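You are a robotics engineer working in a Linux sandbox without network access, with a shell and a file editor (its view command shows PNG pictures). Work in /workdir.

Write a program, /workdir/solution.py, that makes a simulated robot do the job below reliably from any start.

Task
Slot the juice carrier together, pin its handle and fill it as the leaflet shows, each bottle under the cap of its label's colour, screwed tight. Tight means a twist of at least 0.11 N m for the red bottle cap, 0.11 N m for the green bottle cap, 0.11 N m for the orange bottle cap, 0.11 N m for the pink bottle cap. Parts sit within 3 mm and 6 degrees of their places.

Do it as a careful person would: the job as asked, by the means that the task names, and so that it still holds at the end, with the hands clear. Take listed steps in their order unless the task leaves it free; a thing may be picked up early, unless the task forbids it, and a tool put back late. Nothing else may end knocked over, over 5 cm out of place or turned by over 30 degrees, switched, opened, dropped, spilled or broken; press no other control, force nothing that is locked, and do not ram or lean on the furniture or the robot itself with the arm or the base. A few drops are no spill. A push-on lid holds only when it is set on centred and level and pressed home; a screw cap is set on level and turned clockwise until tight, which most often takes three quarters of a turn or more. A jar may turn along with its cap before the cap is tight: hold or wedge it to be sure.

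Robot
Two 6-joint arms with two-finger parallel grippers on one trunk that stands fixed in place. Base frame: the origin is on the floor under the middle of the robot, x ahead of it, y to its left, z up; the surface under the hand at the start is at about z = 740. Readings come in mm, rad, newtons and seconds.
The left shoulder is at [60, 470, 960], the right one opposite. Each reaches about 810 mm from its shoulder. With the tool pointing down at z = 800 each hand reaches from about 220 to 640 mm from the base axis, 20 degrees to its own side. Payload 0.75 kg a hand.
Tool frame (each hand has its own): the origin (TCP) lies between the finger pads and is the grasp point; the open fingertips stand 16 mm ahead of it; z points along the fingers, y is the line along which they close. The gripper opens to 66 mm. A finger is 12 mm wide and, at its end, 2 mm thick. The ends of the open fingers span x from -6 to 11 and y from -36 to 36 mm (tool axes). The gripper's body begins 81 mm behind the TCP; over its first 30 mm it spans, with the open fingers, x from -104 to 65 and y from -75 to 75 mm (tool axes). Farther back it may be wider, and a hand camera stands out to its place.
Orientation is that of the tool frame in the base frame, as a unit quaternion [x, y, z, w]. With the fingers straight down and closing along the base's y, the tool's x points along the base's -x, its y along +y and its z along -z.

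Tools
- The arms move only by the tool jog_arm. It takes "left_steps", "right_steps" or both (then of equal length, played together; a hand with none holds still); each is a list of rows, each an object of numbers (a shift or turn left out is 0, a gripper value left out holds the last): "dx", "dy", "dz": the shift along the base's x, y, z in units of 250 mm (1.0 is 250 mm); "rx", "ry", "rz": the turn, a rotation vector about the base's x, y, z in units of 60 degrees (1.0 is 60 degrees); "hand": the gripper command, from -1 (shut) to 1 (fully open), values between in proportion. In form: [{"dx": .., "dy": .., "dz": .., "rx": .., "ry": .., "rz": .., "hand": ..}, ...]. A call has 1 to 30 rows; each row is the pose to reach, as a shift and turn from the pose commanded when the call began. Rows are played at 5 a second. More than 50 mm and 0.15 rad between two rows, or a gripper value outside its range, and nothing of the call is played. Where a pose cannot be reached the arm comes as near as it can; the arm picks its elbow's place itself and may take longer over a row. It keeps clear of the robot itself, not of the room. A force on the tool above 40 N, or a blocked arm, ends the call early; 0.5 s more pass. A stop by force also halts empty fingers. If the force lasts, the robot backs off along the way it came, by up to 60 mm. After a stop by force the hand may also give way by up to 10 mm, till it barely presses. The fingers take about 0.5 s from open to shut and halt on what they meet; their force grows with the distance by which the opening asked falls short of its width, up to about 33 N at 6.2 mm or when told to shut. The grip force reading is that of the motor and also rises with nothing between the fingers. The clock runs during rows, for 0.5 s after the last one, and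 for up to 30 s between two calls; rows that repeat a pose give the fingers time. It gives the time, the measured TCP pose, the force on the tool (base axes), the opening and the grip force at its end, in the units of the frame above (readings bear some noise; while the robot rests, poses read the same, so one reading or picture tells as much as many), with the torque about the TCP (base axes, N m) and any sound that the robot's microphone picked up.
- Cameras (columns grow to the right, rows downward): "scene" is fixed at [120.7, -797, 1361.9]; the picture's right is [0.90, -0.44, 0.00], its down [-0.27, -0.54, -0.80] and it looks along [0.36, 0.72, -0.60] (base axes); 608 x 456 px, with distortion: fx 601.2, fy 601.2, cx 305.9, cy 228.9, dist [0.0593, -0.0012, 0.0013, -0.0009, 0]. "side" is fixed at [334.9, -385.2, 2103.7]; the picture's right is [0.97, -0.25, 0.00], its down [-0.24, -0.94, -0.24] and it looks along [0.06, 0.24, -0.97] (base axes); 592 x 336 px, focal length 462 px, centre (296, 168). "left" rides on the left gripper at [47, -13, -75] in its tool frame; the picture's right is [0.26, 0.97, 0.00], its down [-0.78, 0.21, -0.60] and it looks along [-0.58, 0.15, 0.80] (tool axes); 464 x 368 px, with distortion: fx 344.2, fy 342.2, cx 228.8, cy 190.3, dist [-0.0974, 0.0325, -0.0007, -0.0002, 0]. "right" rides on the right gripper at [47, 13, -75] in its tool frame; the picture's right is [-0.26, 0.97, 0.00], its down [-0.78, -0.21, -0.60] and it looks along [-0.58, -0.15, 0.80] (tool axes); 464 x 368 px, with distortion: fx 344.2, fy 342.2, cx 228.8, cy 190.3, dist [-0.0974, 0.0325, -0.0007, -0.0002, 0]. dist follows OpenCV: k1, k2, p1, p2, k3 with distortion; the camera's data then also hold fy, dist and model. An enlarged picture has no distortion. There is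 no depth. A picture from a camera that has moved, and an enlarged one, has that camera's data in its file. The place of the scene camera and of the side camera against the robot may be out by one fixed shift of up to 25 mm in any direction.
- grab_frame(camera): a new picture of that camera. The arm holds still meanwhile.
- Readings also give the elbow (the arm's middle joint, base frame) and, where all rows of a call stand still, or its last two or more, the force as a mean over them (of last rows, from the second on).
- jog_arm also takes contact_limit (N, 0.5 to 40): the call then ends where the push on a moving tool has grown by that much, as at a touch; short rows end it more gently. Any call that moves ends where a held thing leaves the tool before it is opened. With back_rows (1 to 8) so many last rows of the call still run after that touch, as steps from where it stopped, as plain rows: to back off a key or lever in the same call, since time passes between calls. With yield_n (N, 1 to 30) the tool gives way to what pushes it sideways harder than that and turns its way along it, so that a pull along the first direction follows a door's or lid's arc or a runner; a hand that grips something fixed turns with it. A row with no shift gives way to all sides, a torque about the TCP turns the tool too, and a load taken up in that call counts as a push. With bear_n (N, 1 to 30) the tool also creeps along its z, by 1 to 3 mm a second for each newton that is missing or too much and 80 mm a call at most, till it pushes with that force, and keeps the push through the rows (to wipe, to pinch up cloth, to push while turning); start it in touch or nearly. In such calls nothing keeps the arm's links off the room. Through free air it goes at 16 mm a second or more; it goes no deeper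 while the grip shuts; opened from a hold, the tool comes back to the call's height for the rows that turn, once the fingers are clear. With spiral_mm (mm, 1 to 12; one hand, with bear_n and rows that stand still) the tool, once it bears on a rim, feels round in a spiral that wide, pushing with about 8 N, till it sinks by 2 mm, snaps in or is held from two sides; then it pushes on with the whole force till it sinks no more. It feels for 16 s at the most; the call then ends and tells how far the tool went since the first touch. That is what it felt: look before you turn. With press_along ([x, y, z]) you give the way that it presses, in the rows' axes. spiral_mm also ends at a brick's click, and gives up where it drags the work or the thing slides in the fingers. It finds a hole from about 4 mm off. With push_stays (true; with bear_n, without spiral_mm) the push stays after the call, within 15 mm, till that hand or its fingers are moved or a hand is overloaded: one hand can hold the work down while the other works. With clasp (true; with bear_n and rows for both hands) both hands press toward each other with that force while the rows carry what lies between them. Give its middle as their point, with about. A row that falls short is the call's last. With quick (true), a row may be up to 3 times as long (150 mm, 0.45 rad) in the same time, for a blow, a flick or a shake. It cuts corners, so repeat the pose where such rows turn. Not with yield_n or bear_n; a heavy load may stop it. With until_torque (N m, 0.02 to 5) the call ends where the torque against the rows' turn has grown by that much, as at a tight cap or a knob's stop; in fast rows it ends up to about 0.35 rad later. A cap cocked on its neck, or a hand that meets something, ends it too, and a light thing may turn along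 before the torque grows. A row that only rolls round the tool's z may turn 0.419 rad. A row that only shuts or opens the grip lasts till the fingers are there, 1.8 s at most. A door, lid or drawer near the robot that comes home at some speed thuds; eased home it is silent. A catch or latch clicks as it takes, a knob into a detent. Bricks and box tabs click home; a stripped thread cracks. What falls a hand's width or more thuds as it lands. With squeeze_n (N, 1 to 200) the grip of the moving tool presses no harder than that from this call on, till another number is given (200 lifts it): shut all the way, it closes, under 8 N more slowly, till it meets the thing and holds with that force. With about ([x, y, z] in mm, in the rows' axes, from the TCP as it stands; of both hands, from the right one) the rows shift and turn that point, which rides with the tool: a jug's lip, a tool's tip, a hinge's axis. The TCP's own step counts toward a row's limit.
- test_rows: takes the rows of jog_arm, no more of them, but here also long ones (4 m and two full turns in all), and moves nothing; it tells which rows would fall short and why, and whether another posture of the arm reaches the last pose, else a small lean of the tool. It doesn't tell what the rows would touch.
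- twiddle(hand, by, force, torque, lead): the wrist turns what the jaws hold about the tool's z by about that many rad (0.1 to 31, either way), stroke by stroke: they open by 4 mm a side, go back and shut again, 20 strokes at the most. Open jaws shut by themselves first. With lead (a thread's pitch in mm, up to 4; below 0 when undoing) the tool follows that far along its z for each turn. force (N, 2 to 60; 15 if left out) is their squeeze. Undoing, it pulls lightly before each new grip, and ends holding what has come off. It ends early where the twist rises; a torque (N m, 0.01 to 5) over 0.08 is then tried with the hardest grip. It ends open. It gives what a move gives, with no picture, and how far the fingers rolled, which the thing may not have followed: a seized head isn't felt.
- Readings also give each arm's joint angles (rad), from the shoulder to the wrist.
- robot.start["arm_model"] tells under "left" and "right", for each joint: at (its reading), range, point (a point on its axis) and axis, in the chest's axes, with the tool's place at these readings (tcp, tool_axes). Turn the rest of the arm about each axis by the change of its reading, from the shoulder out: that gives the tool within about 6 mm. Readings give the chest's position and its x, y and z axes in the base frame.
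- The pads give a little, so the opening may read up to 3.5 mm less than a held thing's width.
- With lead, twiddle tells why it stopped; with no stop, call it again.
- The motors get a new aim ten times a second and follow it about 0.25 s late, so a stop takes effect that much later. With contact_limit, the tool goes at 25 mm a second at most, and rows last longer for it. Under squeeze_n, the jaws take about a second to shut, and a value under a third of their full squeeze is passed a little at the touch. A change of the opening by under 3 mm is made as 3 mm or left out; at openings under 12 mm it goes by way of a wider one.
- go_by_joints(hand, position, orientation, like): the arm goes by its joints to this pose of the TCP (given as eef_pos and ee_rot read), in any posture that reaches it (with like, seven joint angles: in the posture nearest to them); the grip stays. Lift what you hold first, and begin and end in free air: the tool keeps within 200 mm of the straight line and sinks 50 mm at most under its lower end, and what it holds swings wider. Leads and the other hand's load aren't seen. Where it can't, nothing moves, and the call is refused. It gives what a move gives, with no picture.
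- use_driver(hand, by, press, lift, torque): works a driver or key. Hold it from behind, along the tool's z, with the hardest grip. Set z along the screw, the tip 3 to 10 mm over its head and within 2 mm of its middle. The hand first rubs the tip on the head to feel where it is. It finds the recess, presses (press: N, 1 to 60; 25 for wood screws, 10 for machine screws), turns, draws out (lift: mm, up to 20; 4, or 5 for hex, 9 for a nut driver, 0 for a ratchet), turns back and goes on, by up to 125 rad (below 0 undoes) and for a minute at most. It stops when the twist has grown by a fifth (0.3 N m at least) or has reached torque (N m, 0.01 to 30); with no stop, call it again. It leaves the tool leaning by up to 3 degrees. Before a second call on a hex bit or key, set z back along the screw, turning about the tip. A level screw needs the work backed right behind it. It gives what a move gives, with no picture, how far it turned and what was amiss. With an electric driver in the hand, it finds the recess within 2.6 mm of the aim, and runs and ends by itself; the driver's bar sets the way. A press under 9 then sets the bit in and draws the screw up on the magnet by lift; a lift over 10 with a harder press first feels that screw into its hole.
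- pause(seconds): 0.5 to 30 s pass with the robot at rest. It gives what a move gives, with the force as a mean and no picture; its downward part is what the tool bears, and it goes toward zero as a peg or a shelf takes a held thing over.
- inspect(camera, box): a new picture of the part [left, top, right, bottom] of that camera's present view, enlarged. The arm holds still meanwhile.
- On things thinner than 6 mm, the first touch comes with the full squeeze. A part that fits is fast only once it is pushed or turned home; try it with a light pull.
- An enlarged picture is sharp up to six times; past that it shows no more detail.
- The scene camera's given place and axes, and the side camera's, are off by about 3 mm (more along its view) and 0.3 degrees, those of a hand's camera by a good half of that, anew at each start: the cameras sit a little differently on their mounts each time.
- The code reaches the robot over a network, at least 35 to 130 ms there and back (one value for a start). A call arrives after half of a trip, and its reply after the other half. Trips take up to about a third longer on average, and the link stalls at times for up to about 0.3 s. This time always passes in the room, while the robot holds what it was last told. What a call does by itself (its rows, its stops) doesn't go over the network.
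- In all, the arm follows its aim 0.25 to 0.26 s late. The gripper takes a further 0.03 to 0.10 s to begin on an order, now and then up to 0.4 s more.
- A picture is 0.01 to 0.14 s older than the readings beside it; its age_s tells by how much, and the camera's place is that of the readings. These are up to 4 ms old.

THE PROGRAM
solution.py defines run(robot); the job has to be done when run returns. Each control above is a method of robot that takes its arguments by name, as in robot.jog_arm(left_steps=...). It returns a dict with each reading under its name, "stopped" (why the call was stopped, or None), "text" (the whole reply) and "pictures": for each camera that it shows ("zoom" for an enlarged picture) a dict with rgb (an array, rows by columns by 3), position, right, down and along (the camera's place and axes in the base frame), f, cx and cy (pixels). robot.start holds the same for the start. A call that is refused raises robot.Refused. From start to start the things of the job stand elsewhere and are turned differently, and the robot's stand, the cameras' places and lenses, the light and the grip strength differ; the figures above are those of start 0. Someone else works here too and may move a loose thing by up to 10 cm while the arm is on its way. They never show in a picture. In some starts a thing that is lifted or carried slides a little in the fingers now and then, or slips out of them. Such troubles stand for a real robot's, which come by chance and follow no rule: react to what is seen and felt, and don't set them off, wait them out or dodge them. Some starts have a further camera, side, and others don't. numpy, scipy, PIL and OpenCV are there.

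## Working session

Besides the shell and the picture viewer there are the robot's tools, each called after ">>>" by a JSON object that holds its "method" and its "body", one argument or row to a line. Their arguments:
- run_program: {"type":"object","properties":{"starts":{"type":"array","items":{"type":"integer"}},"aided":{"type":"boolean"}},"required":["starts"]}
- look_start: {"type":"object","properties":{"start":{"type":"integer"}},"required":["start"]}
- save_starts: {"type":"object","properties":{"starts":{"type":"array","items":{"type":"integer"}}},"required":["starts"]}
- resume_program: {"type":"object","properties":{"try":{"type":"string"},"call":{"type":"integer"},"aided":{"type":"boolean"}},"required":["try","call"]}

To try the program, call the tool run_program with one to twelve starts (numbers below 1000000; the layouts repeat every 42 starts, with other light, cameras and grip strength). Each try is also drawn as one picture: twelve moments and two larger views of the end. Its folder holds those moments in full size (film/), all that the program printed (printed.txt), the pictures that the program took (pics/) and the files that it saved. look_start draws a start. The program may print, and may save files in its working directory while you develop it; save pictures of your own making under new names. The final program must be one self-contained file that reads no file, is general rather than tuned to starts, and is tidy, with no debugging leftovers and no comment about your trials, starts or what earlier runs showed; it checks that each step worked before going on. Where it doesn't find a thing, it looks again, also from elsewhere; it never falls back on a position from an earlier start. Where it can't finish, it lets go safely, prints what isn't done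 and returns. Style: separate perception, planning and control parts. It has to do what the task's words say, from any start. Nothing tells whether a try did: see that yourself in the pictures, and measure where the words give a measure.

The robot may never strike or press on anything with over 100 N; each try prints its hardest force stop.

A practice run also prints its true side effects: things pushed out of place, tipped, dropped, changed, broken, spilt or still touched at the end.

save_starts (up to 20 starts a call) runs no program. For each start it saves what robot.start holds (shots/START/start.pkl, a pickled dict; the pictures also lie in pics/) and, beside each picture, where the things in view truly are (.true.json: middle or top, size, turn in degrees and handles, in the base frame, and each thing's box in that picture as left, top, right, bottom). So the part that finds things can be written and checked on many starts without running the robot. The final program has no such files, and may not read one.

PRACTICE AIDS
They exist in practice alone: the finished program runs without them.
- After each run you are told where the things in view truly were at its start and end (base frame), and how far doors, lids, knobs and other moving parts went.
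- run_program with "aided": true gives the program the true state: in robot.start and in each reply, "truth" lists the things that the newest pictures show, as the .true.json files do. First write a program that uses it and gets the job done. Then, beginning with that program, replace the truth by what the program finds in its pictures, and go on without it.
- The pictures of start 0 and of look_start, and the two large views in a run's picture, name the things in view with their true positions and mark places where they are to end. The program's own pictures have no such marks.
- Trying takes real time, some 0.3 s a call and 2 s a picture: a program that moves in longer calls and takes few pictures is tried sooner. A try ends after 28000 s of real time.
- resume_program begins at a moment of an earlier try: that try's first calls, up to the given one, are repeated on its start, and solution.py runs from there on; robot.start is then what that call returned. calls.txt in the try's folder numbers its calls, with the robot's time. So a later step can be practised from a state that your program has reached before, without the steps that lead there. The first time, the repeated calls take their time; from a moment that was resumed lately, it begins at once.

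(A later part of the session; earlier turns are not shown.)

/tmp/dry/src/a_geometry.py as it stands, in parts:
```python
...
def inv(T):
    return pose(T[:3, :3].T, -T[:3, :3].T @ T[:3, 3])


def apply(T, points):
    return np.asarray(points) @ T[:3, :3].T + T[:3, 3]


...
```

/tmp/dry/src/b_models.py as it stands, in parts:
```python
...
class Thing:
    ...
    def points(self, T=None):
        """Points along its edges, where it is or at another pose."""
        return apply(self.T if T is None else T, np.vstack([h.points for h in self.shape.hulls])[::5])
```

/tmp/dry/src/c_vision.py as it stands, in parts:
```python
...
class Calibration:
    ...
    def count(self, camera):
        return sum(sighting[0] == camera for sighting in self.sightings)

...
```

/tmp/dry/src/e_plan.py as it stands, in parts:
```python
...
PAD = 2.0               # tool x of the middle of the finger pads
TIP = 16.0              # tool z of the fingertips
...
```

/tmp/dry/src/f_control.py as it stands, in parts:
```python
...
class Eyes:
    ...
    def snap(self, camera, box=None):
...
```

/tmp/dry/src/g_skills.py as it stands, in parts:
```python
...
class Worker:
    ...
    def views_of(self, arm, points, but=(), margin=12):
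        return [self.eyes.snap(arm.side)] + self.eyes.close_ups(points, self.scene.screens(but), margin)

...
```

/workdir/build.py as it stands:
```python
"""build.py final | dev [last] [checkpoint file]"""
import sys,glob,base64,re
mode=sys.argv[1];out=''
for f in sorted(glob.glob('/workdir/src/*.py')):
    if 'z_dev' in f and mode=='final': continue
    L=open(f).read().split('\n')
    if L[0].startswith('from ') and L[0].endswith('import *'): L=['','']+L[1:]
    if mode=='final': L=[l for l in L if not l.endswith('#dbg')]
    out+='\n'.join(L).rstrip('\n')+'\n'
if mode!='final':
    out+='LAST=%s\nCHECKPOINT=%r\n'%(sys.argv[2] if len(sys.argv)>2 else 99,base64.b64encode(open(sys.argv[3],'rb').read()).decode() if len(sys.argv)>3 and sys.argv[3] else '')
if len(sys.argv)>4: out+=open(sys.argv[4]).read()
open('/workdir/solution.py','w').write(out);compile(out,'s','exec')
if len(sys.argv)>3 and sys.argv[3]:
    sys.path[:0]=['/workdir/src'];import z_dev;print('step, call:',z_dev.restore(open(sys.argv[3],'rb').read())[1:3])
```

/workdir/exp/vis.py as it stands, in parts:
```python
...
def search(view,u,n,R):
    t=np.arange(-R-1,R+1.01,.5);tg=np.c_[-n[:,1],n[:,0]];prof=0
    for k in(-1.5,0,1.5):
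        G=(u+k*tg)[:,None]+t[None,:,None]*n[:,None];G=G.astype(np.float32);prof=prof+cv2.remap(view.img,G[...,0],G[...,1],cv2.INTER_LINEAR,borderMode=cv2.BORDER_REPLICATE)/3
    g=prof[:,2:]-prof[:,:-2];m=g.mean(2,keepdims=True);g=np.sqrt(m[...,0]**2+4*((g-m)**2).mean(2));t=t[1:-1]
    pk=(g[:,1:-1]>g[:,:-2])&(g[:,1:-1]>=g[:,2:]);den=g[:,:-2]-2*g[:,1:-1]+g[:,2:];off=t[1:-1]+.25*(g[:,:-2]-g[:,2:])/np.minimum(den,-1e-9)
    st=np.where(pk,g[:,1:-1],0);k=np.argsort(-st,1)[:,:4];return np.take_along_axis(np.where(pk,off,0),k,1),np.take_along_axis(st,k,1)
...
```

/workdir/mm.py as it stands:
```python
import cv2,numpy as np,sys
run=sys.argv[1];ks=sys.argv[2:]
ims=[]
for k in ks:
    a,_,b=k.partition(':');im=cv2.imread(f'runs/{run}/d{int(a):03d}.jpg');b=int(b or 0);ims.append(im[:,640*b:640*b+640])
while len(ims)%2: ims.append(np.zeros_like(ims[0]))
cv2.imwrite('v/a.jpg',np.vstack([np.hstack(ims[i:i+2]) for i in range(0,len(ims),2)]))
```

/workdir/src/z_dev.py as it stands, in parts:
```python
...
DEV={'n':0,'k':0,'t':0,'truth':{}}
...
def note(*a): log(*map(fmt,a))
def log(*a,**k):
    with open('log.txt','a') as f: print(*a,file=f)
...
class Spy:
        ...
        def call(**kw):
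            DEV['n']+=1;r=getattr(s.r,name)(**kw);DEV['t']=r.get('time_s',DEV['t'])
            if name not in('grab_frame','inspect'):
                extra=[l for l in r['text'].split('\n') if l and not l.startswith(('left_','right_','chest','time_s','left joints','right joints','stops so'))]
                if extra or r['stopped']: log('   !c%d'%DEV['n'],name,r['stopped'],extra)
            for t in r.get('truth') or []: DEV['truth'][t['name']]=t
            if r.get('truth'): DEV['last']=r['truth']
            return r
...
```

```bash
cd /workdir; sed -n 520,530p runs/042_start66/calls.txt | cut -c1-400; ls runs/042_start66 runs/042_start66/film | head -100 | tr '\n' ' '; cat runs/042_start66/printed.txt | tail -5; grep -h -B1 -A2 "^span" runs/04[12]*/log.txt | grep -E "span|close_in|squeezed|TROUBLE" | tr '\n' ' ' | sed 's/span/\nspan/g'
```

```text
520 716.9 s jog_arm
521 719.2 s jog_arm
522 719.4 s grab_frame
523 721.2 s jog_arm
524 722.7 s jog_arm
525 724.1 s jog_arm
526 725.4 s jog_arm
527 726.6 s jog_arm
528 728.5 s jog_arm
529 730.1 s jog_arm
530 731.6 s jog_arm
runs/042_start66: calls.txt ck01.bin ck02.bin ck03.bin ck04.bin ck05.bin ck06.bin ck07.bin ck08.bin ck09.bin ck98.bin ck99.bin d001.jpg d002.jpg d003.jpg d004.jpg d005.jpg d006.jpg d007.jpg d008.jpg d009.jpg d010.jpg d011.jpg d012.jpg d013.jpg d014.jpg d015.jpg d016.jpg d017.jpg d018.jpg d019.jpg d020.jpg d021.jpg d022.jpg d023.jpg d024.jpg d025.jpg d026.jpg d027.jpg d028.jpg d029.jpg d030.jpg d031.jpg d032.jpg d033.jpg d034.jpg d035.jpg d036.jpg d037.jpg d038.jpg d039.jpg d040.jpg d041.jpg d042.jpg d043.jpg d044.jpg d045.jpg d046.jpg d047.jpg d048.jpg d049.jpg d050.jpg d051.jpg d052.jpg d053.jpg d054.jpg d055.jpg d056.jpg film film.png log.txt pics printed.txt solution.py  runs/042_start66/film: 00_0s.png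 01_36s.png 02_73s.png 03_132s.png 04_189s.png 05_255s.png 06_370s.png 07_464s.png 08_594s.png 09_667s.png 10_736s.png 11_806s.png FAILED pushing pin 1 home <run_path>.Trouble: the fingers met something on their way in
== end call 586 t 806.0 real 850 peak MB 416 now 317 cpu 89

span 57.13 close_in miss [-0.2  0.5  0.3] squeezed 45.80 
span 54.65 close_in miss [-0.   0.2  0.5] squeezed 46.10 
span 57.54 close_in miss [-0.1  0.4  0. ] squeezed 46.20 
span 57.86 close_in miss [0.  0.4 0.2] squeezed 46.20 
span 56.59 close_in miss [0.2 0.1 0.6] squeezed 46.20 
span 64.37 close_in miss [ 0.   0.7 -0.2] squeezed 46.20 
span 60.86 close_in miss [-0.3 -0.5 -0.4] squeezed 46.40 
span 56.34 close_in miss [ 1.9 -0.1  0.9] squeezed 46.20 
span 46.09 close_in miss [ 0.6 -0.7  1.1] squeezed 42.40 3.70 [-1.5 -0.1  1.7] 
span 55.01 close_in miss [-0.4  0.1 -0.3] squeezed 46.00 
span 56.63 close_in miss [0.2 0.5 0.3] squeezed 46.00 
span 57.67 close_in miss [-0.3  0.6 -0. ] squeezed 46.20 
span 45.85 close_in miss [-0.2  0.2 -0. ] squeezed 42.40 3.70 [-0.7 -0.3  0.6] 
span 59.95 close_in miss [1.6 2.6 1.8] squeezed 46.20 
span 56.99 close_in miss [0.8 0.4 1.1] squeezed 46.20 
span 58.42 close_in miss [-0.4 -0.5  0.1] squeezed 46.20 
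span 58.44 close_in miss [-0.8  0.1 -0.1] squeezed 46.20 
span 56.51 close_in miss [0.8 1.3 0.8] squeezed 46.20 
span 57.73 close_in miss [-0.4  0.2 -0.4] squeezed 46.00 
span 55.16 close_in miss [-0.1 -0.2  0.3] squeezed 46.00 
span 69.21 close_in miss [-1.6  2.3 -3. ] squeezed 42.00 
span 63.74 close_in miss [0.4 0.6 4.1] squeezed 59.90 
span 50.56 close_in miss [ 0.4 -0.5 -0.8] squeezed 42.60 
span 54.81 TROUBLE 0 Trouble('the fingers met something on their way in') 1830 (squeeze) (close_in) 
span 54.28 close_in miss [ 0.2 -0.7  1.6] squeezed 41.70 
span 52.82 close_in miss [ 1.3 -0.9  3.2] squeezed 42.00 
span 51.76 close_in miss [-0.2 -0.7  0.9] squeezed 42.00 
span 55.98 close_in miss [-1.1  0.1 -1.3] squeezed 46.20 
span 59.83 close_in miss [ 0.1  0.1 -0.6] squeezed 46.40 
span 60.39 TROUBLE 1 Trouble('the fingers met something on their way in') 528 (squeeze) (close_in) 
span 59.55 TROUBLE 2 Trouble('the fingers met something on their way in') 547 (squeeze) (close_in) 
span 59.93 TROUBLE 3 Trouble('the fingers met something on their way in') 567 (squeeze) (close_in) 
span 59.88 TROUBLE 4 Trouble('the fingers met something on their way in') 586 (squeeze) (close_in) 
span 59.22 close_in miss [ 0.4  0.3 -0.2] squeezed 46.10 
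span 57.06 close_in miss [-0.3 -0.1  0.1] squeezed 46.10 
```

```bash
cd /workdir; python - <<'E'
import cv2,numpy as np
ims=[cv2.imread(f'runs/042_start55/d{k:03d}.jpg')[:,:640] for k in (79,80,83,87)]
cv2.imwrite('v/a.jpg',np.vstack([np.hstack(ims[:2]),np.hstack(ims[2:])]))
E
cat > exp/look66.py <<'E'
def experiment(job):
    arm=job.arms['right'];job.link.call('pause',seconds=.5)
    C=job.scene.carrier.T
    note('tip vs carrier',apply(inv(C)@arm.T,[[PAD,33,TIP],[PAD,-33,TIP]]),arm.width)
    pin=job.scene.cargo[0]
    views=job.views_of(arm,pin.points(),[pin],30)
    views.append(job.eyes.snap('right',[80,40,400,290]) if 0 else views[0])
    for i,v in enumerate(views): cv2.imwrite('x%d.png'%i,v.rgb[:,:,::-1])
    log(DEV['truth'].get('locking pin'),DEV['truth'].get('carrier floor'))
E
python build.py dev 99 runs/042_start66/ck99.bin exp/look66.py
```

```text
step, call: (99, 586)
```

View /workdir/v/a.jpg

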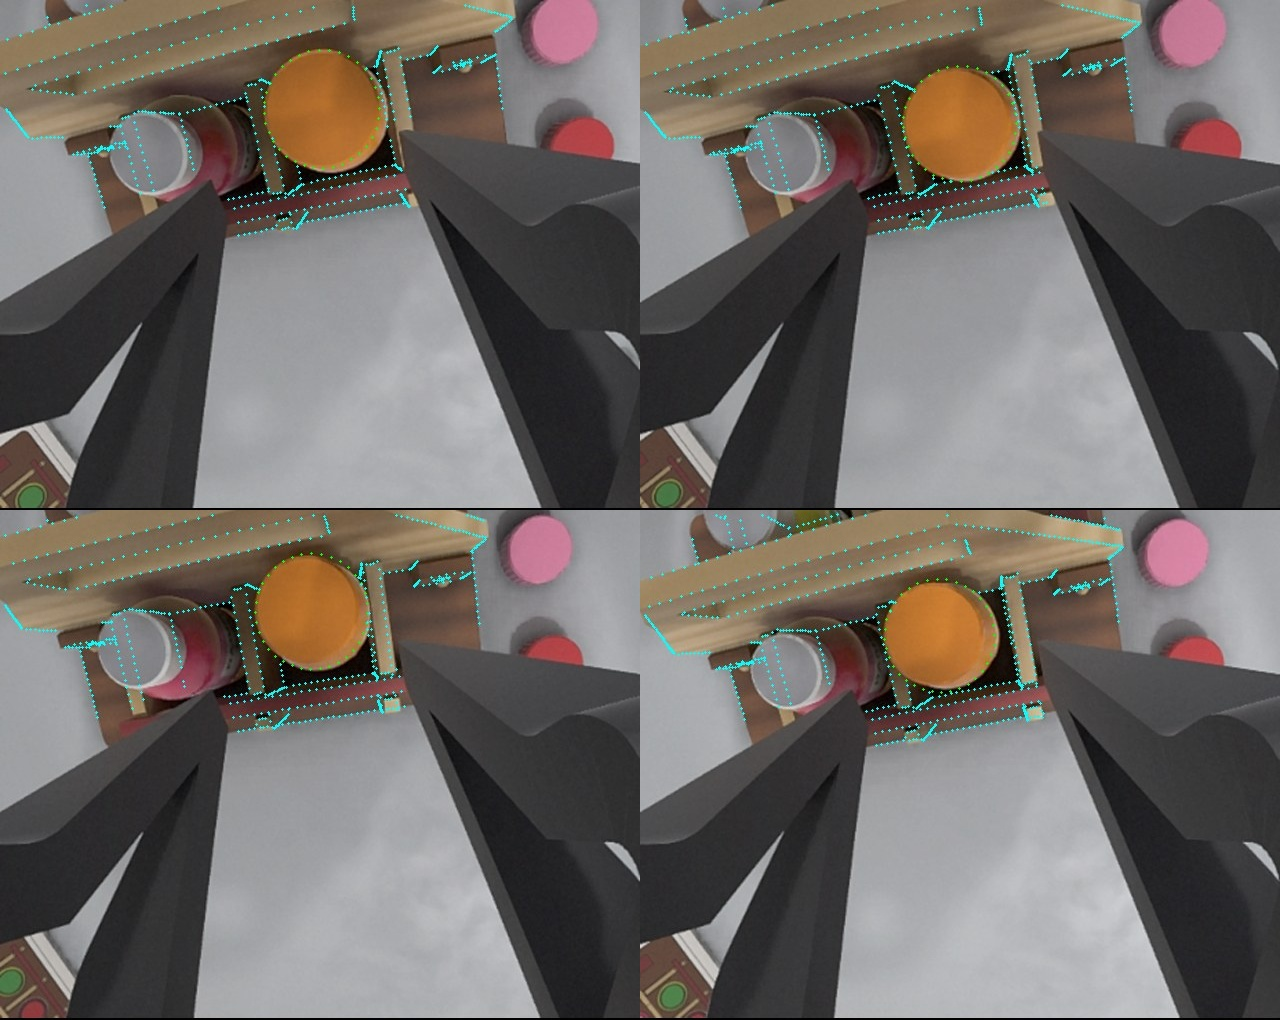

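```bash
cd /workdir; grep -l "does not screw down" runs/*/log.txt; python - <<'E'
import re,glob,numpy as np
rows=[]
for f in sorted(glob.glob('runs/0[34]*/log.txt')):
    if int(f[5:8])<36: continue
    L=open(f).read().split('\n')
    for i,l in enumerate(L):
        if l.startswith('cap at') and 'TRUE view' in L[i+1] and 'cap z' in L[i+1]:
            s=next(x for x in L[i::-1] if ' seat ' in x)
            col=s.split()[3];v=s.split()[5]
            at=np.array(re.search(r'\[(.*?)\]',l).group(1).split(),float)
            tz=float(L[i+1].split('cap z')[1].split()[0]);off=np.array(re.search(r'\[(.*?)\]',L[i+1]).group(1).split(),float)
            sg={'orange':(-1,1),'pink':(1,1),'red':(-1,-1),'green':(1,-1)}[col]
            up=abs(at[2])<.35 and float(l.split(']')[1].split()[0])<.3
            rows.append((col,v.count('+'),up,at[2]-(tz-849),*(at[:2]*sg-off),tz))
import collections
G=collections.defaultdict(list)
for r in rows: G[r[:3]].append(r[3:])
np.set_printoptions(precision=1,suppress=True)
for k in sorted(G):
    a=np.array(G[k]);print(k,len(a),'mean',a[:,:3].mean(0),'sd',a[:,:3].std(0),'max',np.abs(a[:,:3]).max(0))
print(collections.Counter(r[-1] for r in rows))
E
```

```text
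runs/042_start55/log.txt
('green', 0, np.False_) 3 mean [1.5 0.1 1.2] sd [1.  0.2 1.2] max [2.8 0.4 2.8]
('green', 0, True) 3 mean [0.9 0.  0.6] sd [0.1 0.7 0.5] max [1.  1.  1.3]
('green', 1, np.False_) 30 mean [-0.1 -0.2 -0.1] sd [0.5 0.6 0.5] max [1.4 1.4 1.8]
('green', 1, True) 34 mean [ 0.8 -0.   0.1] sd [0.4 0.5 0.5] max [1.3 1.2 1. ]
('green', 2, np.False_) 6 mean [ 0.2  0.2 -0.2] sd [0.6 0.4 0.4] max [1.4 0.8 0.7]
('green', 2, True) 8 mean [ 1.  -0.2 -0.1] sd [0.3 0.4 0.5] max [1.3 1.1 1. ]
('orange', 0, np.False_) 11 mean [9.  2.  1.1] sd [7.2 1.6 0.8] max [18.7  5.2  2. ]
('orange', 0, True) 9 mean [-0.2 -0.3 -0.4] sd [0.1 0.6 0.5] max [0.3 1.3 1.2]
('orange', 1, np.False_) 32 mean [0.1 0.2 0.1] sd [0.6 0.6 0.7] max [1.6 1.4 2. ]
('orange', 1, True) 17 mean [0.1 0.2 0.2] sd [0.1 0.6 0.4] max [0.3 1.2 1. ]
('orange', 2, np.False_) 19 mean [ 0.2  0.2 -0.1] sd [0.4 0.6 0.7] max [0.7 1.6 1.3]
('orange', 2, True) 13 mean [-0.1 -0.1  0.3] sd [0.2 0.5 0.5] max [0.3 0.7 1.2]
('pink', 0, np.False_) 2 mean [0.6 0.6 0.8] sd [0.  0.2 0.6] max [0.6 0.8 1.3]
('pink', 0, True) 5 mean [-0.2  0.5  0. ] sd [0.1 0.5 0.4] max [0.3 1.3 0.7]
('pink', 1, np.False_) 10 mean [72.9  0.5  0.1] sd [47.3  1.   0.9] max [107.8   2.9   1.5]
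('pink', 1, True) 5 mean [61.6 -0.6  0.5] sd [49.7  1.5  0.4] max [102.3   3.4   1.2]
('pink', 2, np.False_) 10 mean [103.2   0.3   0.5] sd [1.7 0.7 0.4] max [105.9   1.8   1.2]
('pink', 2, True) 4 mean [102.1   0.1   0.4] sd [0.2 0.1 0.6] max [102.3   0.2   1.3]
('red', 0, False) 7 mean [5.9 0.3 2.3] sd [11.9  0.5  1.2] max [35.1  1.1  4.9]
('red', 0, True) 5 mean [ 0.4 -0.5  0.1] sd [0.4 0.2 0.4] max [0.8 0.8 0.9]
('red', 1, np.False_) 30 mean [ 3.4 -2.3  1.4] sd [10.6  6.9  4.3] max [36.9 24.6 18.2]
('red', 1, True) 34 mean [ 0.4  0.1 -0. ] sd [0.4 0.6 0.6] max [1.2 1.5 1.3]
('red', 2, False) 8 mean [-0.2 -0.1 -0.1] sd [0.3 0.5 0.5] max [0.5 0.7 1.1]
('red', 2, True) 4 mean [ 0.5  0.  -0.2] sd [0.6 0.5 0.5] max [1.1 0.7 0.8]
Counter({849.0: 173, 848.0: 58, 853.0: 50, 747.0: 24, 814.0: 4})
```

>>> {"method": "resume_program", "body": {
  "try": "042_start66",
  "call": 585,
  "aided": true
}}

```text
start 66: the program ran to its end; ended at 806 s after 2 calls; force stops 0; side effects: ca pin2 is still touched; picture: runs/043_start66/film.png
truly, at the start (base frame, mm): carrier floor middle [419.0, -63.0, 762.0], turned -162.0 degrees; cross board middle [307.0, 153.0, 775.0], turned -80.0 degrees; cross board middle [340.0, 159.0, 775.0], turned -80.0 degrees; cross board middle [374.0, 165.0, 775.0], turned -80.0 degrees; side board middle [407.0, 171.0, 770.0], turned -80.0 degrees; side board middle [441.0, 177.0, 770.0], turned -80.0 degrees; handle board middle [474.0, 183.0, 814.0], turned -80.0 degrees; locking pin middle [230.0, 120.0, 748.0], turned 163.0 degrees; locking pin middle [234.0, -256.0, 748.0], turned 89.0 degrees; pomegranate juice bottle middle [332.0, -369.0, 788.0], turned 159.0 degrees; apple juice bottle middle [485.0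, -310.0, 788.0], turned 9.0 degrees; orange juice bottle middle [527.0, -413.0, 788.0], turned -135.0 degrees; raspberry juice bottle middle [644.0, -300.0, 788.0], turned -100.0 degrees; red bottle cap middle [266.0, -199.0, 747.0], turned 80.0 degrees; green bottle cap middle [210.0, -83.0, 747.0], turned 95.0 degrees; orange bottle cap middle [251.0, -300.0, 747.0], turned 57.0 degrees
truly, at the end (base frame, mm): carrier floor middle [426.0, -150.0, 762.0], turned -45.0 degrees; cross board middle [390.0, -113.0, 778.0], turned -135.0 degrees; cross board middle [426.0, -150.0, 778.0], turned 45.0 degrees; cross board middle [463.0, -187.0, 778.0], turned -135.0 degrees; side board middle [389.0, -187.0, 782.0], turned 135.0 degrees; side board middle [463.0, -114.0, 782.0], turned 135.0 degrees; handle board middle [426.0, -151.0, 826.0], turned 135.0 degrees; locking pin middle [230.0, 120.0, 748.0], turned 163.0 degrees; locking pin middle [350.0, -111.0, 769.0], turned -38.0 degrees; pomegranate juice bottle middle [332.0, -369.0, 788.0], turned 159.0 degrees; apple juice bottle middle [485.0, -310.0, 788.0], turned 9.0 degrees; orange juice bottle middle [527.0, -413.0, 788.0], turned -135.0 degrees; raspberry juice bottle middle [644.0, -300.0, 788.0], turned -100.0 degrees; red bottle cap middle [313.0, -278.0, 747.0], turned 80.0 degrees; green bottle cap middle [664.0, -434.0, 747.0], turned -58.0 degrees; orange bottle cap middle [251.0, -300.0, 747.0], turned 57.0 degrees
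```

```bash
cd /workdir; cat runs/043_start66/log.txt; ls runs/043_start66; python - <<'E'
import cv2,numpy as np,glob
ims=[cv2.imread(f) for f in sorted(glob.glob('runs/043_start66/x*.png'))]
ims=[cv2.resize(i,(640,508),interpolation=cv2.INTER_CUBIC) for i in ims]
ims=[(255*(i/255)**.7).astype(np.uint8) for i in ims]
while len(ims)<4: ims.append(ims[0]*0)
cv2.imwrite('v/a.jpg',np.vstack([np.hstack(ims[:2]),np.hstack(ims[2:4])]))
E
```

```text
tip vs carrier [[-85.4  15.2  34.3]
 [-84.9 -50.8  33.9]] 66.00
{'name': 'locking pin', 'centre': [350.0, -111.0, 769.0], 'size': [16.0, 47.0, 16.0], 'yaw': -38.0, 'tilt': 9, 'foot_top_z': [757.0, 780.0]} {'name': 'carrier floor', 'centre': [426.0, -150.0, 762.0], 'size': [204.0, 136.0, 44.0], 'yaw': -45.0, 'tilt': 0, 'foot_top_z': [740.0, 784.0]}
calls.txt
film
film.png
log.txt
pics
printed.txt
solution.py
x0.png
x1.png
```

View /workdir/v/a.jpg

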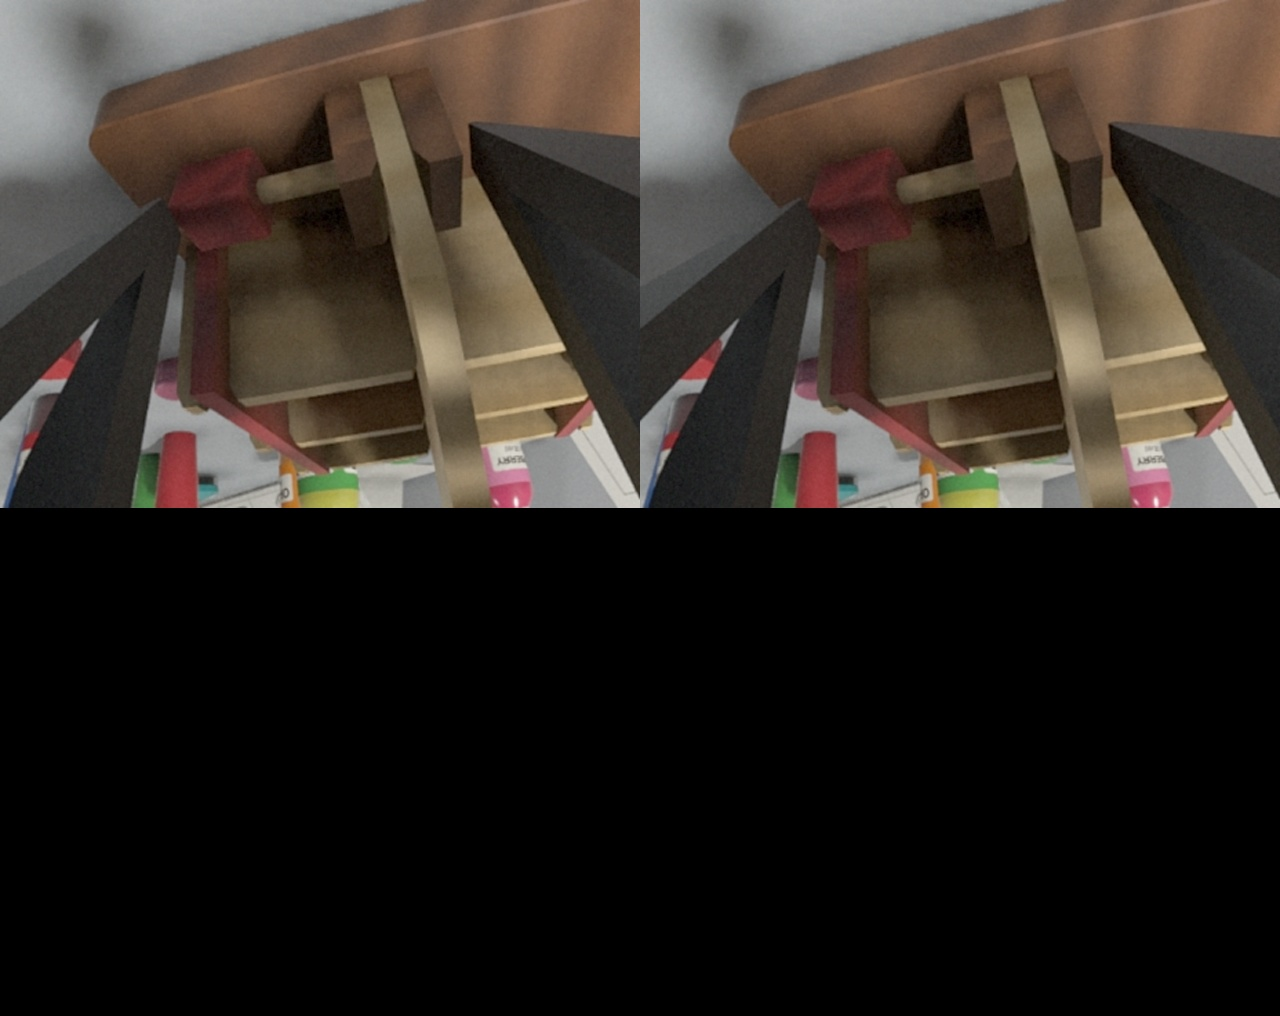

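```bash
cd /workdir; python - <<'E'
import re,glob
for f in sorted(glob.glob('runs/*/log.txt')):
    L=open(f).read().split('\n');step=''
    for i,l in enumerate(L):
        if l.startswith('== step'): step=l[8:50]
        if 'held thing left' in l or ('TROUBLE' in l and '(send)' in l and 'held thing left' not in L[i-1]): print(f[5:-8],step,'|',l[:70],'|',L[i-1][:60])
E
awk '/== step 14/,/== step 15/' runs/042_start67/log.txt | cut -c1-240; sed -n 612,626p runs/042_start67/calls.txt
```

```text
030_start1 4 slotting in board 3 (cross) call 433 t 6 |    !c450 jog_arm stopped in row 4 (left hand): the held thing left the | width 4.90
035_start20 11 pushing pin 2 home call 485 t 707.4 rea |    !c525 jog_arm stopped in row 12 (right hand): the held thing left t | width 22.30
040_start53 2 slotting in board 1 (cross) call 58 t 94 |    !c72 jog_arm stopped in row 5 (left hand): the held thing left the  | width 5.00
041_start56 15 standing the red bottle in its cell cal |    !c892 jog_arm stopped in row 6 (right hand): the held thing left th | width 23.00
042_start67 3 slotting in board 2 (cross) call 111 t 1 |    !c128 jog_arm stopped in row 5 (left hand): the held thing left the | width 4.80
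042_start67 14 standing the pink bottle in its cell ca |    !c623 jog_arm stopped in row 4 (right hand): the held thing left th | width 23.10
== step 14 standing the pink bottle in its cell call 606 t 844.3 real 906 peak MB 421 now 310 cpu 118
plan pink bottle (right 0.56 12.00 42 0.00 [])
#58 c613 sight pink bottle right+scene+side m0.81/283 [-1.7 1.3 1.0 | 0.0 0.3 0.0] sd [0.2 0.3 0.6] colour 0.87
close_in miss [-0.   0.4  0.6]
width 23.10
   !c623 jog_arm stopped in row 4 (right hand): the held thing left the tool; the commanded pose is now the measured one ['stopped in row 4 (right hand): the held thing left the tool; the commanded pose is now the measured one']
TROUBLE 0 Missing('the pink bottle is not where it should be') 623 (follow) (send)
resumed 867.70 [-0.5  0.1 -0.2]
#59 c629 relocate floor scene+side+scene m0.00/0 [-0.7 -0.8 0.0 | 0.0 0.0 -0.1] sd [0. 0. 0.] sure 0.94
#60 c633 relocate pink bottle scene+side+scene sure 0.13
#61 c635 relocate pink bottle right sure 0.13
#62 c638 relocate pink bottle left sure 0.12
#63 c641 relocate pink bottle right sure 0.12
#64 c645 relocate pink bottle left sure 0.08
#65 c653 relocate pink bottle left+left+left sure 0.08
#66 c664 relocate pink bottle right+right+right sure 0.10
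#67 c666 seat pink bottle right+side m0.48/112 [-0.6 7.4 -0.8 | 0.1 0.1 -0.0] sd [0.3 0.9 0.7] m0.97/1191 [1.9 -1.4 -1.3 | 0.1 -0.1 -0.0] sd [0.9 0.2 0.7]
MISFIT pink bottle [-2.0 5.4 0.3 | -0.0 -0.0 0.0]
== step 15 standing the red bottle in its cell call 666 t 932.2 real 973 peak MB 421 now 310 cpu 122
612 849.4 s inspect
613 849.5 s inspect
614 851.1 s jog_arm
615 852.7 s jog_arm
616 854.0 s jog_arm
617 855.2 s jog_arm
618 856.4 s jog_arm
619 857.4 s jog_arm
620 858.8 s jog_arm
621 860.5 s jog_arm
622 861.9 s jog_arm
623 863.9 s jog_arm
624 866.9 s jog_arm
625 867.7 s go_by_joints
626 867.8 s grab_frame
```

```bash
cd /workdir; python - <<'E'
import re,glob,collections
S=collections.defaultdict(list)
for f in sorted(glob.glob('runs/*/log.txt')):
    t=open(f).read()
    n=len(re.findall(r'^width',t,re.M));st=int(f.split('start')[1].split('/')[0])
    if n>=5: S[st].append((f[5:8],n,t.count('jog_arm stopped in row') and len(re.findall(r'!c\d+ jog_arm stopped[^\[]*held thing left',t))))
for s in sorted(S): print(s,S[s])
E
```

```text
1 [('029', 44, 0), ('030', 10, 1), ('031', 31, 0)]
2 [('030', 6, 0), ('031', 13, 0), ('035', 28, 0)]
3 [('030', 8, 0), ('031', 24, 0), ('035', 31, 0)]
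5 [('030', 8, 0), ('031', 23, 0)]
9 [('035', 26, 0)]
14 [('029', 26, 0)]
15 [('035', 34, 0)]
16 [('035', 30, 0)]
20 [('035', 23, 1)]
21 [('029', 31, 0)]
24 [('029', 22, 0)]
28 [('029', 32, 0), ('030', 6, 0), ('031', 30, 0)]
31 [('029', 70, 0), ('030', 8, 0), ('031', 21, 0)]
42 [('041', 23, 0)]
46 [('040', 29, 0)]
48 [('040', 30, 0)]
49 [('037', 33, 0)]
50 [('040', 26, 0)]
52 [('040', 23, 0), ('041', 7, 0), ('042', 24, 0)]
53 [('040', 11, 1), ('041', 32, 0)]
54 [('041', 26, 0)]
55 [('041', 31, 0), ('042', 19, 0)]
56 [('041', 33, 1)]
59 [('042', 25, 0)]
60 [('040', 27, 0)]
61 [('040', 11, 0), ('041', 27, 0)]
64 [('042', 32, 0)]
65 [('042', 29, 0)]
66 [('042', 11, 0)]
67 [('042', 18, 2)]
```

```bash
cd /workdir; python - <<'E'
import re,glob,collections,numpy as np
G=collections.defaultdict(list)
for f in sorted(glob.glob('runs/0[34]*/log.txt')):
    if int(f[5:8])<35: continue
    for l in open(f):
        m=re.match(r'#(\d+) c\d+ (seat|sight) (\w+ )?(bottle|pin|cap) (\S+) m([\d.]+)/(\d+)',l)
        if m: G[m.group(2),m.group(4)].append((float(m.group(6)),f[5:-8],int(m.group(1)),m.group(3),m.group(5),int(m.group(7))))
for k,v in G.items():
    v.sort();print(k,len(v),np.percentile([a[0] for a in v],[1,5,25,50]));
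    for a in v[:7]: print('   ',a)
E
python mm.py 042_start67 61 62 63 60:2; cat src/a_geometry.py | sed -n 1,90p
```

```text
('sight', 'cap') 605 [0.6808 0.79   0.89   0.93  ]
    (0.3, '040_start48', 82, 'pink ', 'right+scene', 128)
    (0.32, '035_start3', 118, 'green ', 'right+scene', 115)
    (0.38, '042_start67', 99, 'pink ', 'right+scene', 129)
    (0.39, '042_start67', 97, 'pink ', 'right+scene', 129)
    (0.44, '042_start67', 120, 'pink ', 'right+scene', 128)
    (0.47, '042_start67', 95, 'pink ', 'right+scene', 129)
    (0.68, '040_start60', 112, 'green ', 'left', 56)
('sight', 'pin') 103 [0.152 0.31  0.405 0.94 ]
    (0.02, '042_start65', 47, None, 'right+scene', 166)
    (0.15, '041_start56', 42, None, 'left+scene', 165)
    (0.25, '037_start49', 54, None, 'left+scene+side', 191)
    (0.29, '035_start9', 51, None, 'right+scene', 153)
    (0.3, '040_start53', 64, None, 'right+scene', 144)
    (0.31, '040_start53', 57, None, 'right+scene', 144)
    (0.31, '040_start53', 79, None, 'right+scene', 170)
('seat', 'pin') 547 [0.64  0.713 0.84  0.91 ]
    (0.46, '042_start64', 174, None, 'right', 69)
    (0.5, '041_start55', 34, None, 'left+scene', 151)
    (0.54, '042_start64', 144, None, 'right+scene', 70)
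    (0.59, '042_start64', 181, None, 'left', 78)
    (0.62, '042_start55', 36, None, 'left+scene', 145)
    (0.64, '041_start56', 190, None, 'right', 44)
    (0.64, '042_start67', 39, None, 'left+scene', 128)
('sight', 'bottle') 147 [0.4046 0.73   0.8    0.84  ]
    (0.4, '035_start20', 88, 'green ', 'right+scene+side', 142)
    (0.4, '035_start20', 106, 'green ', 'right+scene+side', 160)
    (0.41, '035_start20', 115, 'green ', 'right+scene+side', 151)
    (0.43, '035_start20', 79, 'green ', 'right+scene+side', 147)
    (0.43, '035_start20', 97, 'green ', 'right+scene+side', 176)
    (0.72, '035_start3', 54, 'orange ', 'left+scene', 183)
    (0.73, '035_start20', 70, 'pink ', 'left+scene', 193)
('seat', 'bottle') 143 [0.5136 0.661  0.73   0.78  ]
    (0.0, '041_start55', 73, 'orange ', 'right', 0)
    (0.48, '042_start67', 67, 'pink ', 'right+side', 112)
    (0.56, '042_start67', 92, 'pink ', 'right+side', 132)
    (0.64, '042_start67', 119, 'pink ', 'right+side', 149)
    (0.65, '042_start67', 94, 'pink ', 'right', 58)
    (0.66, '041_start61', 77, 'green ', 'left+scene', 119)
    (0.66, '042_start52', 76, 'green ', 'left+scene', 122)
('seat', 'cap') 561 [0.688 0.8   0.89  0.93 ]
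    (0.32, '040_start52', 141, 'red ', 'left+scene', 100)
    (0.43, '040_start52', 137, 'red ', 'left+scene', 98)
    (0.43, '042_start67', 111, 'pink ', 'right+scene', 81)
    (0.51, '040_start52', 139, 'red ', 'left+scene', 73)
    (0.52, '040_start52', 135, 'red ', 'left+scene', 67)
    (0.67, '042_start55', 82, 'orange ', 'right', 36)
    (0.7, '041_start55', 150, 'pink ', 'right+scene', 69)
"""Builds the juice carrier, pins its handle, fills it and screws the caps on.

Parts of this file: geometry, models, perception, planning, control, the job.
Lengths are in mm, angles in rad, forces in N.  A pose is a 4 x 4 matrix.
"""
import collections
import copy
import itertools

import cv2
import numpy as np
from scipy.spatial import ConvexHull
from scipy.spatial.transform import Rotation

# ======================================================================== geometry

X, Y, Z = np.eye(3)
DEG = np.pi / 180
TABLE = 740.0
SIDES = {'left': -1, 'right': 1}
OTHER = {'left': 'right', 'right': 'left'}


def unit(v):
    return v / (np.linalg.norm(v, axis=-1, keepdims=True) + 1e-12)


def wrap(angle, period=2 * np.pi):
    return (angle + period / 2) % period - period / 2


def rot(v):
    """Rotation matrix of a rotation vector."""
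    return cv2.Rodrigues(np.asarray(v, float))[0]


def rotvec(R):
    return Rotation.from_matrix(R).as_rotvec()


def pose(R, p):
    T = np.eye(4)
    T[:3, :3], T[:3, 3] = R, p
    return T


def shift(*p):
    return pose(np.eye(3), np.ravel(p))


def spin(v):
    return pose(rot(v), 0)


def flat(x, y, yaw=0.0, z=TABLE):
    return pose(rot(Z * yaw), [x, y, z])


def inv(T):
    return pose(T[:3, :3].T, -T[:3, :3].T @ T[:3, 3])


def apply(T, points):
    return np.asarray(points) @ T[:3, :3].T + T[:3, 3]


def twist(x):
    return pose(rot(x[3:]), x[:3])


def untwist(T):
    return np.r_[T[:3, 3], rotvec(T[:3, :3])]


def yaw_of(T):
    return np.arctan2(T[1, 0], T[0, 0])


def lean_of(T):
    return np.arccos(np.clip(T[2, 2], -1, 1))


def gap(A, B):
    return np.linalg.norm(A[:3, 3] - B[:3, 3])


def alike(A, B, mm, degrees):
    return gap(A, B) < mm and abs(yaw_of(inv(A) @ B)) < degrees * DEG
```

View /workdir/v/a.jpg

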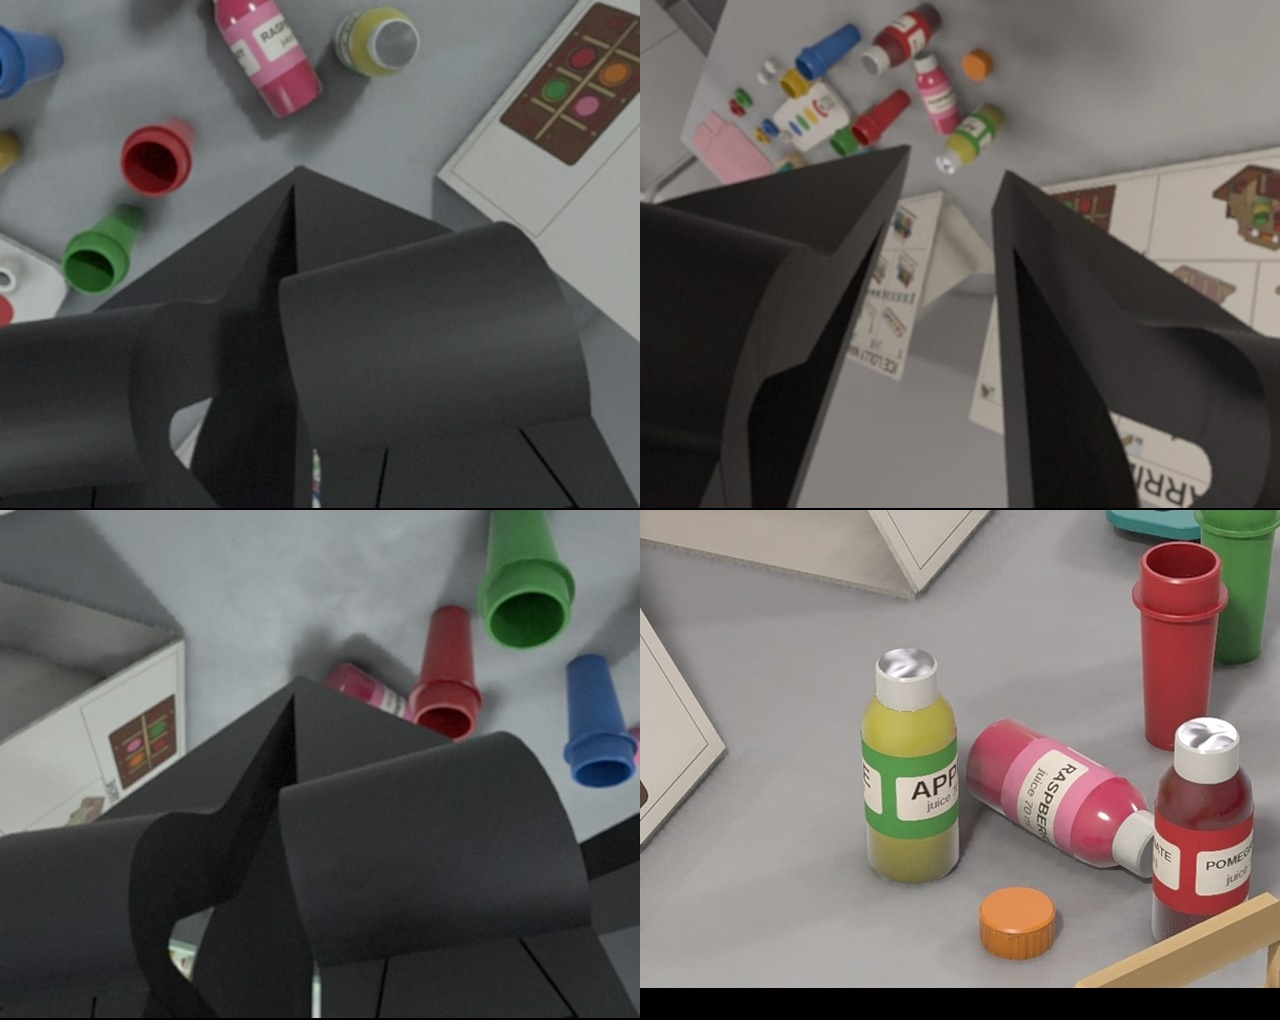

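```bash
cd /workdir; ls runs/042_start64/pics | sed -n 1,12p; ls runs/042_start64/pics | wc -l; cat runs/042_start64/pics/$(ls runs/042_start64/pics | grep json | sed -n 30p) | head -c 600; echo; cat ld.py | head -40; sed -n 90,211p src/a_geometry.py
```

```text
000_left.json
000_left.png
000_right.json
000_right.png
000_scene.json
000_scene.png
000_side.json
000_side.png
003_scene.json
003_scene.png
005_left.json
005_left.png
786
{"position": [578.5, 225.9, 1012.6], "right": [0.8892, -0.4082, 0.2069], "down": [-0.3826, -0.415, 0.8255], "along": [-0.2511, -0.8132, -0.5251], "f": 344.2, "cx": 228.8, "cy": 190.3, "fy": 342.2, "dist": [-0.0974, 0.0325, -0.0007, -0.0002, 0], "model": "radial", "age_s": 0.019}
import pickle,sys,cv2,glob,numpy as np
sys.path[:0]=['/workdir/src']
from mont import mont
def load(run,start='*'):
    D=pickle.load(open(glob.glob(f'/workdir/runs/{run:03d}_start{start}/log.pkl')[0],'rb'))
    for p in (D['log'] if isinstance(D,dict) else D):
        if 'png' in p: p['rgb']=cv2.imdecode(p['png'],1)
    return D
def bgr(p): return np.ascontiguousarray(p['rgb'][:,:,::-1])
S12=[0,1,4,8,11,14,17,21,24,27,28,31]
np.set_printoptions(precision=1,suppress=True,linewidth=200)

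def between(A, B, t):
    R = rot(t * rotvec(B[:3, :3] @ A[:3, :3].T)) @ A[:3, :3]
    return pose(R, A[:3, 3] + t * (B[:3, 3] - A[:3, 3]))


DOWN = spin(Y * np.pi)


def pointing(azimuth, tilt, roll=0.0):
    """Tool turned from straight down so that it points out towards an azimuth."""
    return spin(Z * azimuth) @ spin(-Y * tilt) @ DOWN @ spin(Z * roll)


class Chain:
    """Kinematics and weight of one arm, from the joint angles as they are read.

    Its errors are the offsets of the six joints, a twist of its foot and a twist of its camera.
    """

    UPPER = np.array([59.55, 0, 300])
    FORE = 300.0
    HAND = 199.8
    LOW = np.array([-1.9, -1.5, 0.5, -2.4, 0.28, -2.95])      # the range that plans keep to
    HIGH = np.array([1.9, 1.15, 2.8, 2.4, 2.1, 2.95])
    STRETCH = np.array([[0, 0, -.14, 0, -.16, 0], [0, .055, 0, 0, 0, 0]])      # what is added to it for far things

    def __init__(self, side, errors=np.zeros(18)):
        self.sign = s = SIDES[side]
        self.offsets, self.limits = errors[:6], np.array([self.LOW, self.HIGH])
        self.foot = shift(60, -470 * s, 960) @ twist(errors[6:12])
        self.shoulder = self.foot[:3, 3]
        along = unit(np.array([-.5762, -.1531 * s, .8028]))
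        down = unit(np.cross(along, [-.2564 * s, .9666, 0]))
        self.mount = pose(np.c_[np.cross(down, along), down, along], [47, 12.6 * s, -76.55]) @ twist(errors[12:])

    def stretched(self):
        """The same arm, allowed nearly to the ends of its joints' range."""
        chain = copy.copy(self)
        chain.limits = self.limits + self.STRETCH
        return chain

    def links(self, q):
        """Points on the joint axes, the axes, and the tool's pose."""
        s, q = self.sign, q + self.offsets
        waist = self.foot[:3, :3] @ rot(Z * s * q[0])
        elbow = self.shoulder + waist @ rot(Y * q[1]) @ self.UPPER
        fore = waist @ rot(Y * (q[1] + q[2]))
        wrist = elbow + fore[:, 2] * self.FORE
        rolled = fore @ rot(Z * s * q[3])
        R = rolled @ rot(Y * q[4]) @ rot(Z * s * q[5])
        points = np.array([self.shoulder, self.shoulder, elbow, wrist, wrist, wrist])
        axes = np.array([s * waist[:, 2], waist[:, 1], waist[:, 1], s * fore[:, 2], rolled[:, 1], s * R[:, 2]])
        return points, axes, pose(R, wrist + R[:, 2] * self.HAND)

    def tool(self, q):
        return self.links(q)[2]

    def jacobian(self, q, point=None):
        points, axes, T = self.links(q)
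        return np.c_[np.cross(axes, (T[:3, 3] if point is None else point) - points), axes].T

    def weight(self, q):
        """Joint torques (N m) from the arm's own weight."""
        points, axes, T = self.links(q)
        shoulder, elbow, wrist = points[1:4]
        masses = [(1, .79, .3 * shoulder + .7 * elbow), (2, .32, .65 * elbow + .35 * wrist),
                  (3, .41, .15 * elbow + .85 * wrist), (4, .115, wrist + T[:3, 2] * 40),
                  (5, .7, wrist + T[:3, 2] * 110 - T[:3, 0] * 10)]
        levers = np.cross(axes, Z)
        return sum((np.arange(6) <= last) * mass * 9.81e-3 * ((centre - points) * levers).sum(1)
                   for last, mass, centre in masses)

    def solve(self, T):
        """Joint angles for one tool pose or an array of them; NaN beyond the arm's length."""
        s, a, b = self.sign, np.linalg.norm(self.UPPER), self.FORE
        T = inv(self.foot) @ T
        x, y, z = np.moveaxis(T[..., :3, 3] - T[..., :3, 2] * self.HAND, -1, 0)
        azimuth, slope, d = np.arctan2(y, x), np.arctan2(np.hypot(x, y), z), np.sqrt(x * x + y * y + z * z)
        with np.errstate(invalid='ignore'):
            upper = slope - np.arccos((a * a + d * d - b * b) / (2 * a * d))
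            fore = slope + np.arccos((b * b + d * d - a * a) / (2 * b * d))
        upper = upper - np.arctan2(self.UPPER[0], self.UPPER[2])
        ca, sa, cf, sf = (v[..., None] for v in (np.cos(azimuth), np.sin(azimuth), np.cos(fore), np.sin(fore)))
        outward, across = ca * T[..., 0, :3] + sa * T[..., 1, :3], ca * T[..., 1, :3] - sa * T[..., 0, :3]
        under, along = cf * outward - sf * T[..., 2, :3], sf * outward + cf * T[..., 2, :3]
        q = [s * azimuth, upper, fore - upper, s * np.arctan2(across[..., 2], under[..., 2]),
             np.arccos(along[..., 2].clip(-1, 1)), s * np.arctan2(along[..., 1], -along[..., 0])]
        return np.stack(q, -1) - self.offsets

    def strain(self, T):
        """Nought for a tool pose that is reached with ease, one at the end of the range, infinite beyond."""
        q = self.solve(T)
        within = ((q > self.limits[0]) & (q < self.limits[1])).all(-1)
        return np.where(within, np.exp(-np.minimum(q - self.LOW, self.HIGH - q) / .2).sum(-1), np.inf)

    def forearm(self, T):
        """Points along the axis of the forearm, for an array of tool poses."""
        q = self.solve(T) + self.offsets
        azimuth, slope = self.sign * q[..., 0], q[..., 1] + q[..., 2]
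        along = np.stack([np.sin(slope) * np.cos(azimuth), np.sin(slope) * np.sin(azimuth), np.cos(slope)], -1)
        wrist = T[..., :3, 3] - T[..., :3, 2] * self.HAND
        return wrist - np.multiply.outer(np.arange(40, self.FORE, 40), along @ self.foot[:3, :3].T)

    def joints_read(self, reply, side):
        """Joint angles from a reply, sharpened by its finer reading of the tool's pose."""
        q = np.array(reply[side + '_joint angles'])[[0, 1, 3, 4, 5, 6]]
        T = self.tool(q)
        R = Rotation.from_quat(reply[side + '_ee_rot']).as_matrix()
        miss = np.r_[reply[side + '_eef_pos'] - T[:3, 3], rotvec(R @ T[:3, :3].T)]
        trust = 1 / np.repeat([.12, .0015], 3)
        J = self.jacobian(q) * trust[:, None]
        return q + np.linalg.solve(J.T @ J + np.eye(6) / .00065 ** 2, J.T @ (miss * trust))

    def looking_at(self, target, azimuth, tilt, distance, roll=0.0):
        """Tool pose that brings a point into the part of the picture above the fingers."""
        T = pointing(azimuth, tilt, roll)
        sight = self.mount[:3, :3] @ unit(np.array([0, -.26, 1]))
        return shift(target - T[:3, :3] @ (self.mount[:3, 3] + distance * sight)) @ T


NOMINAL = {side: Chain(side) for side in SIDES}
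```

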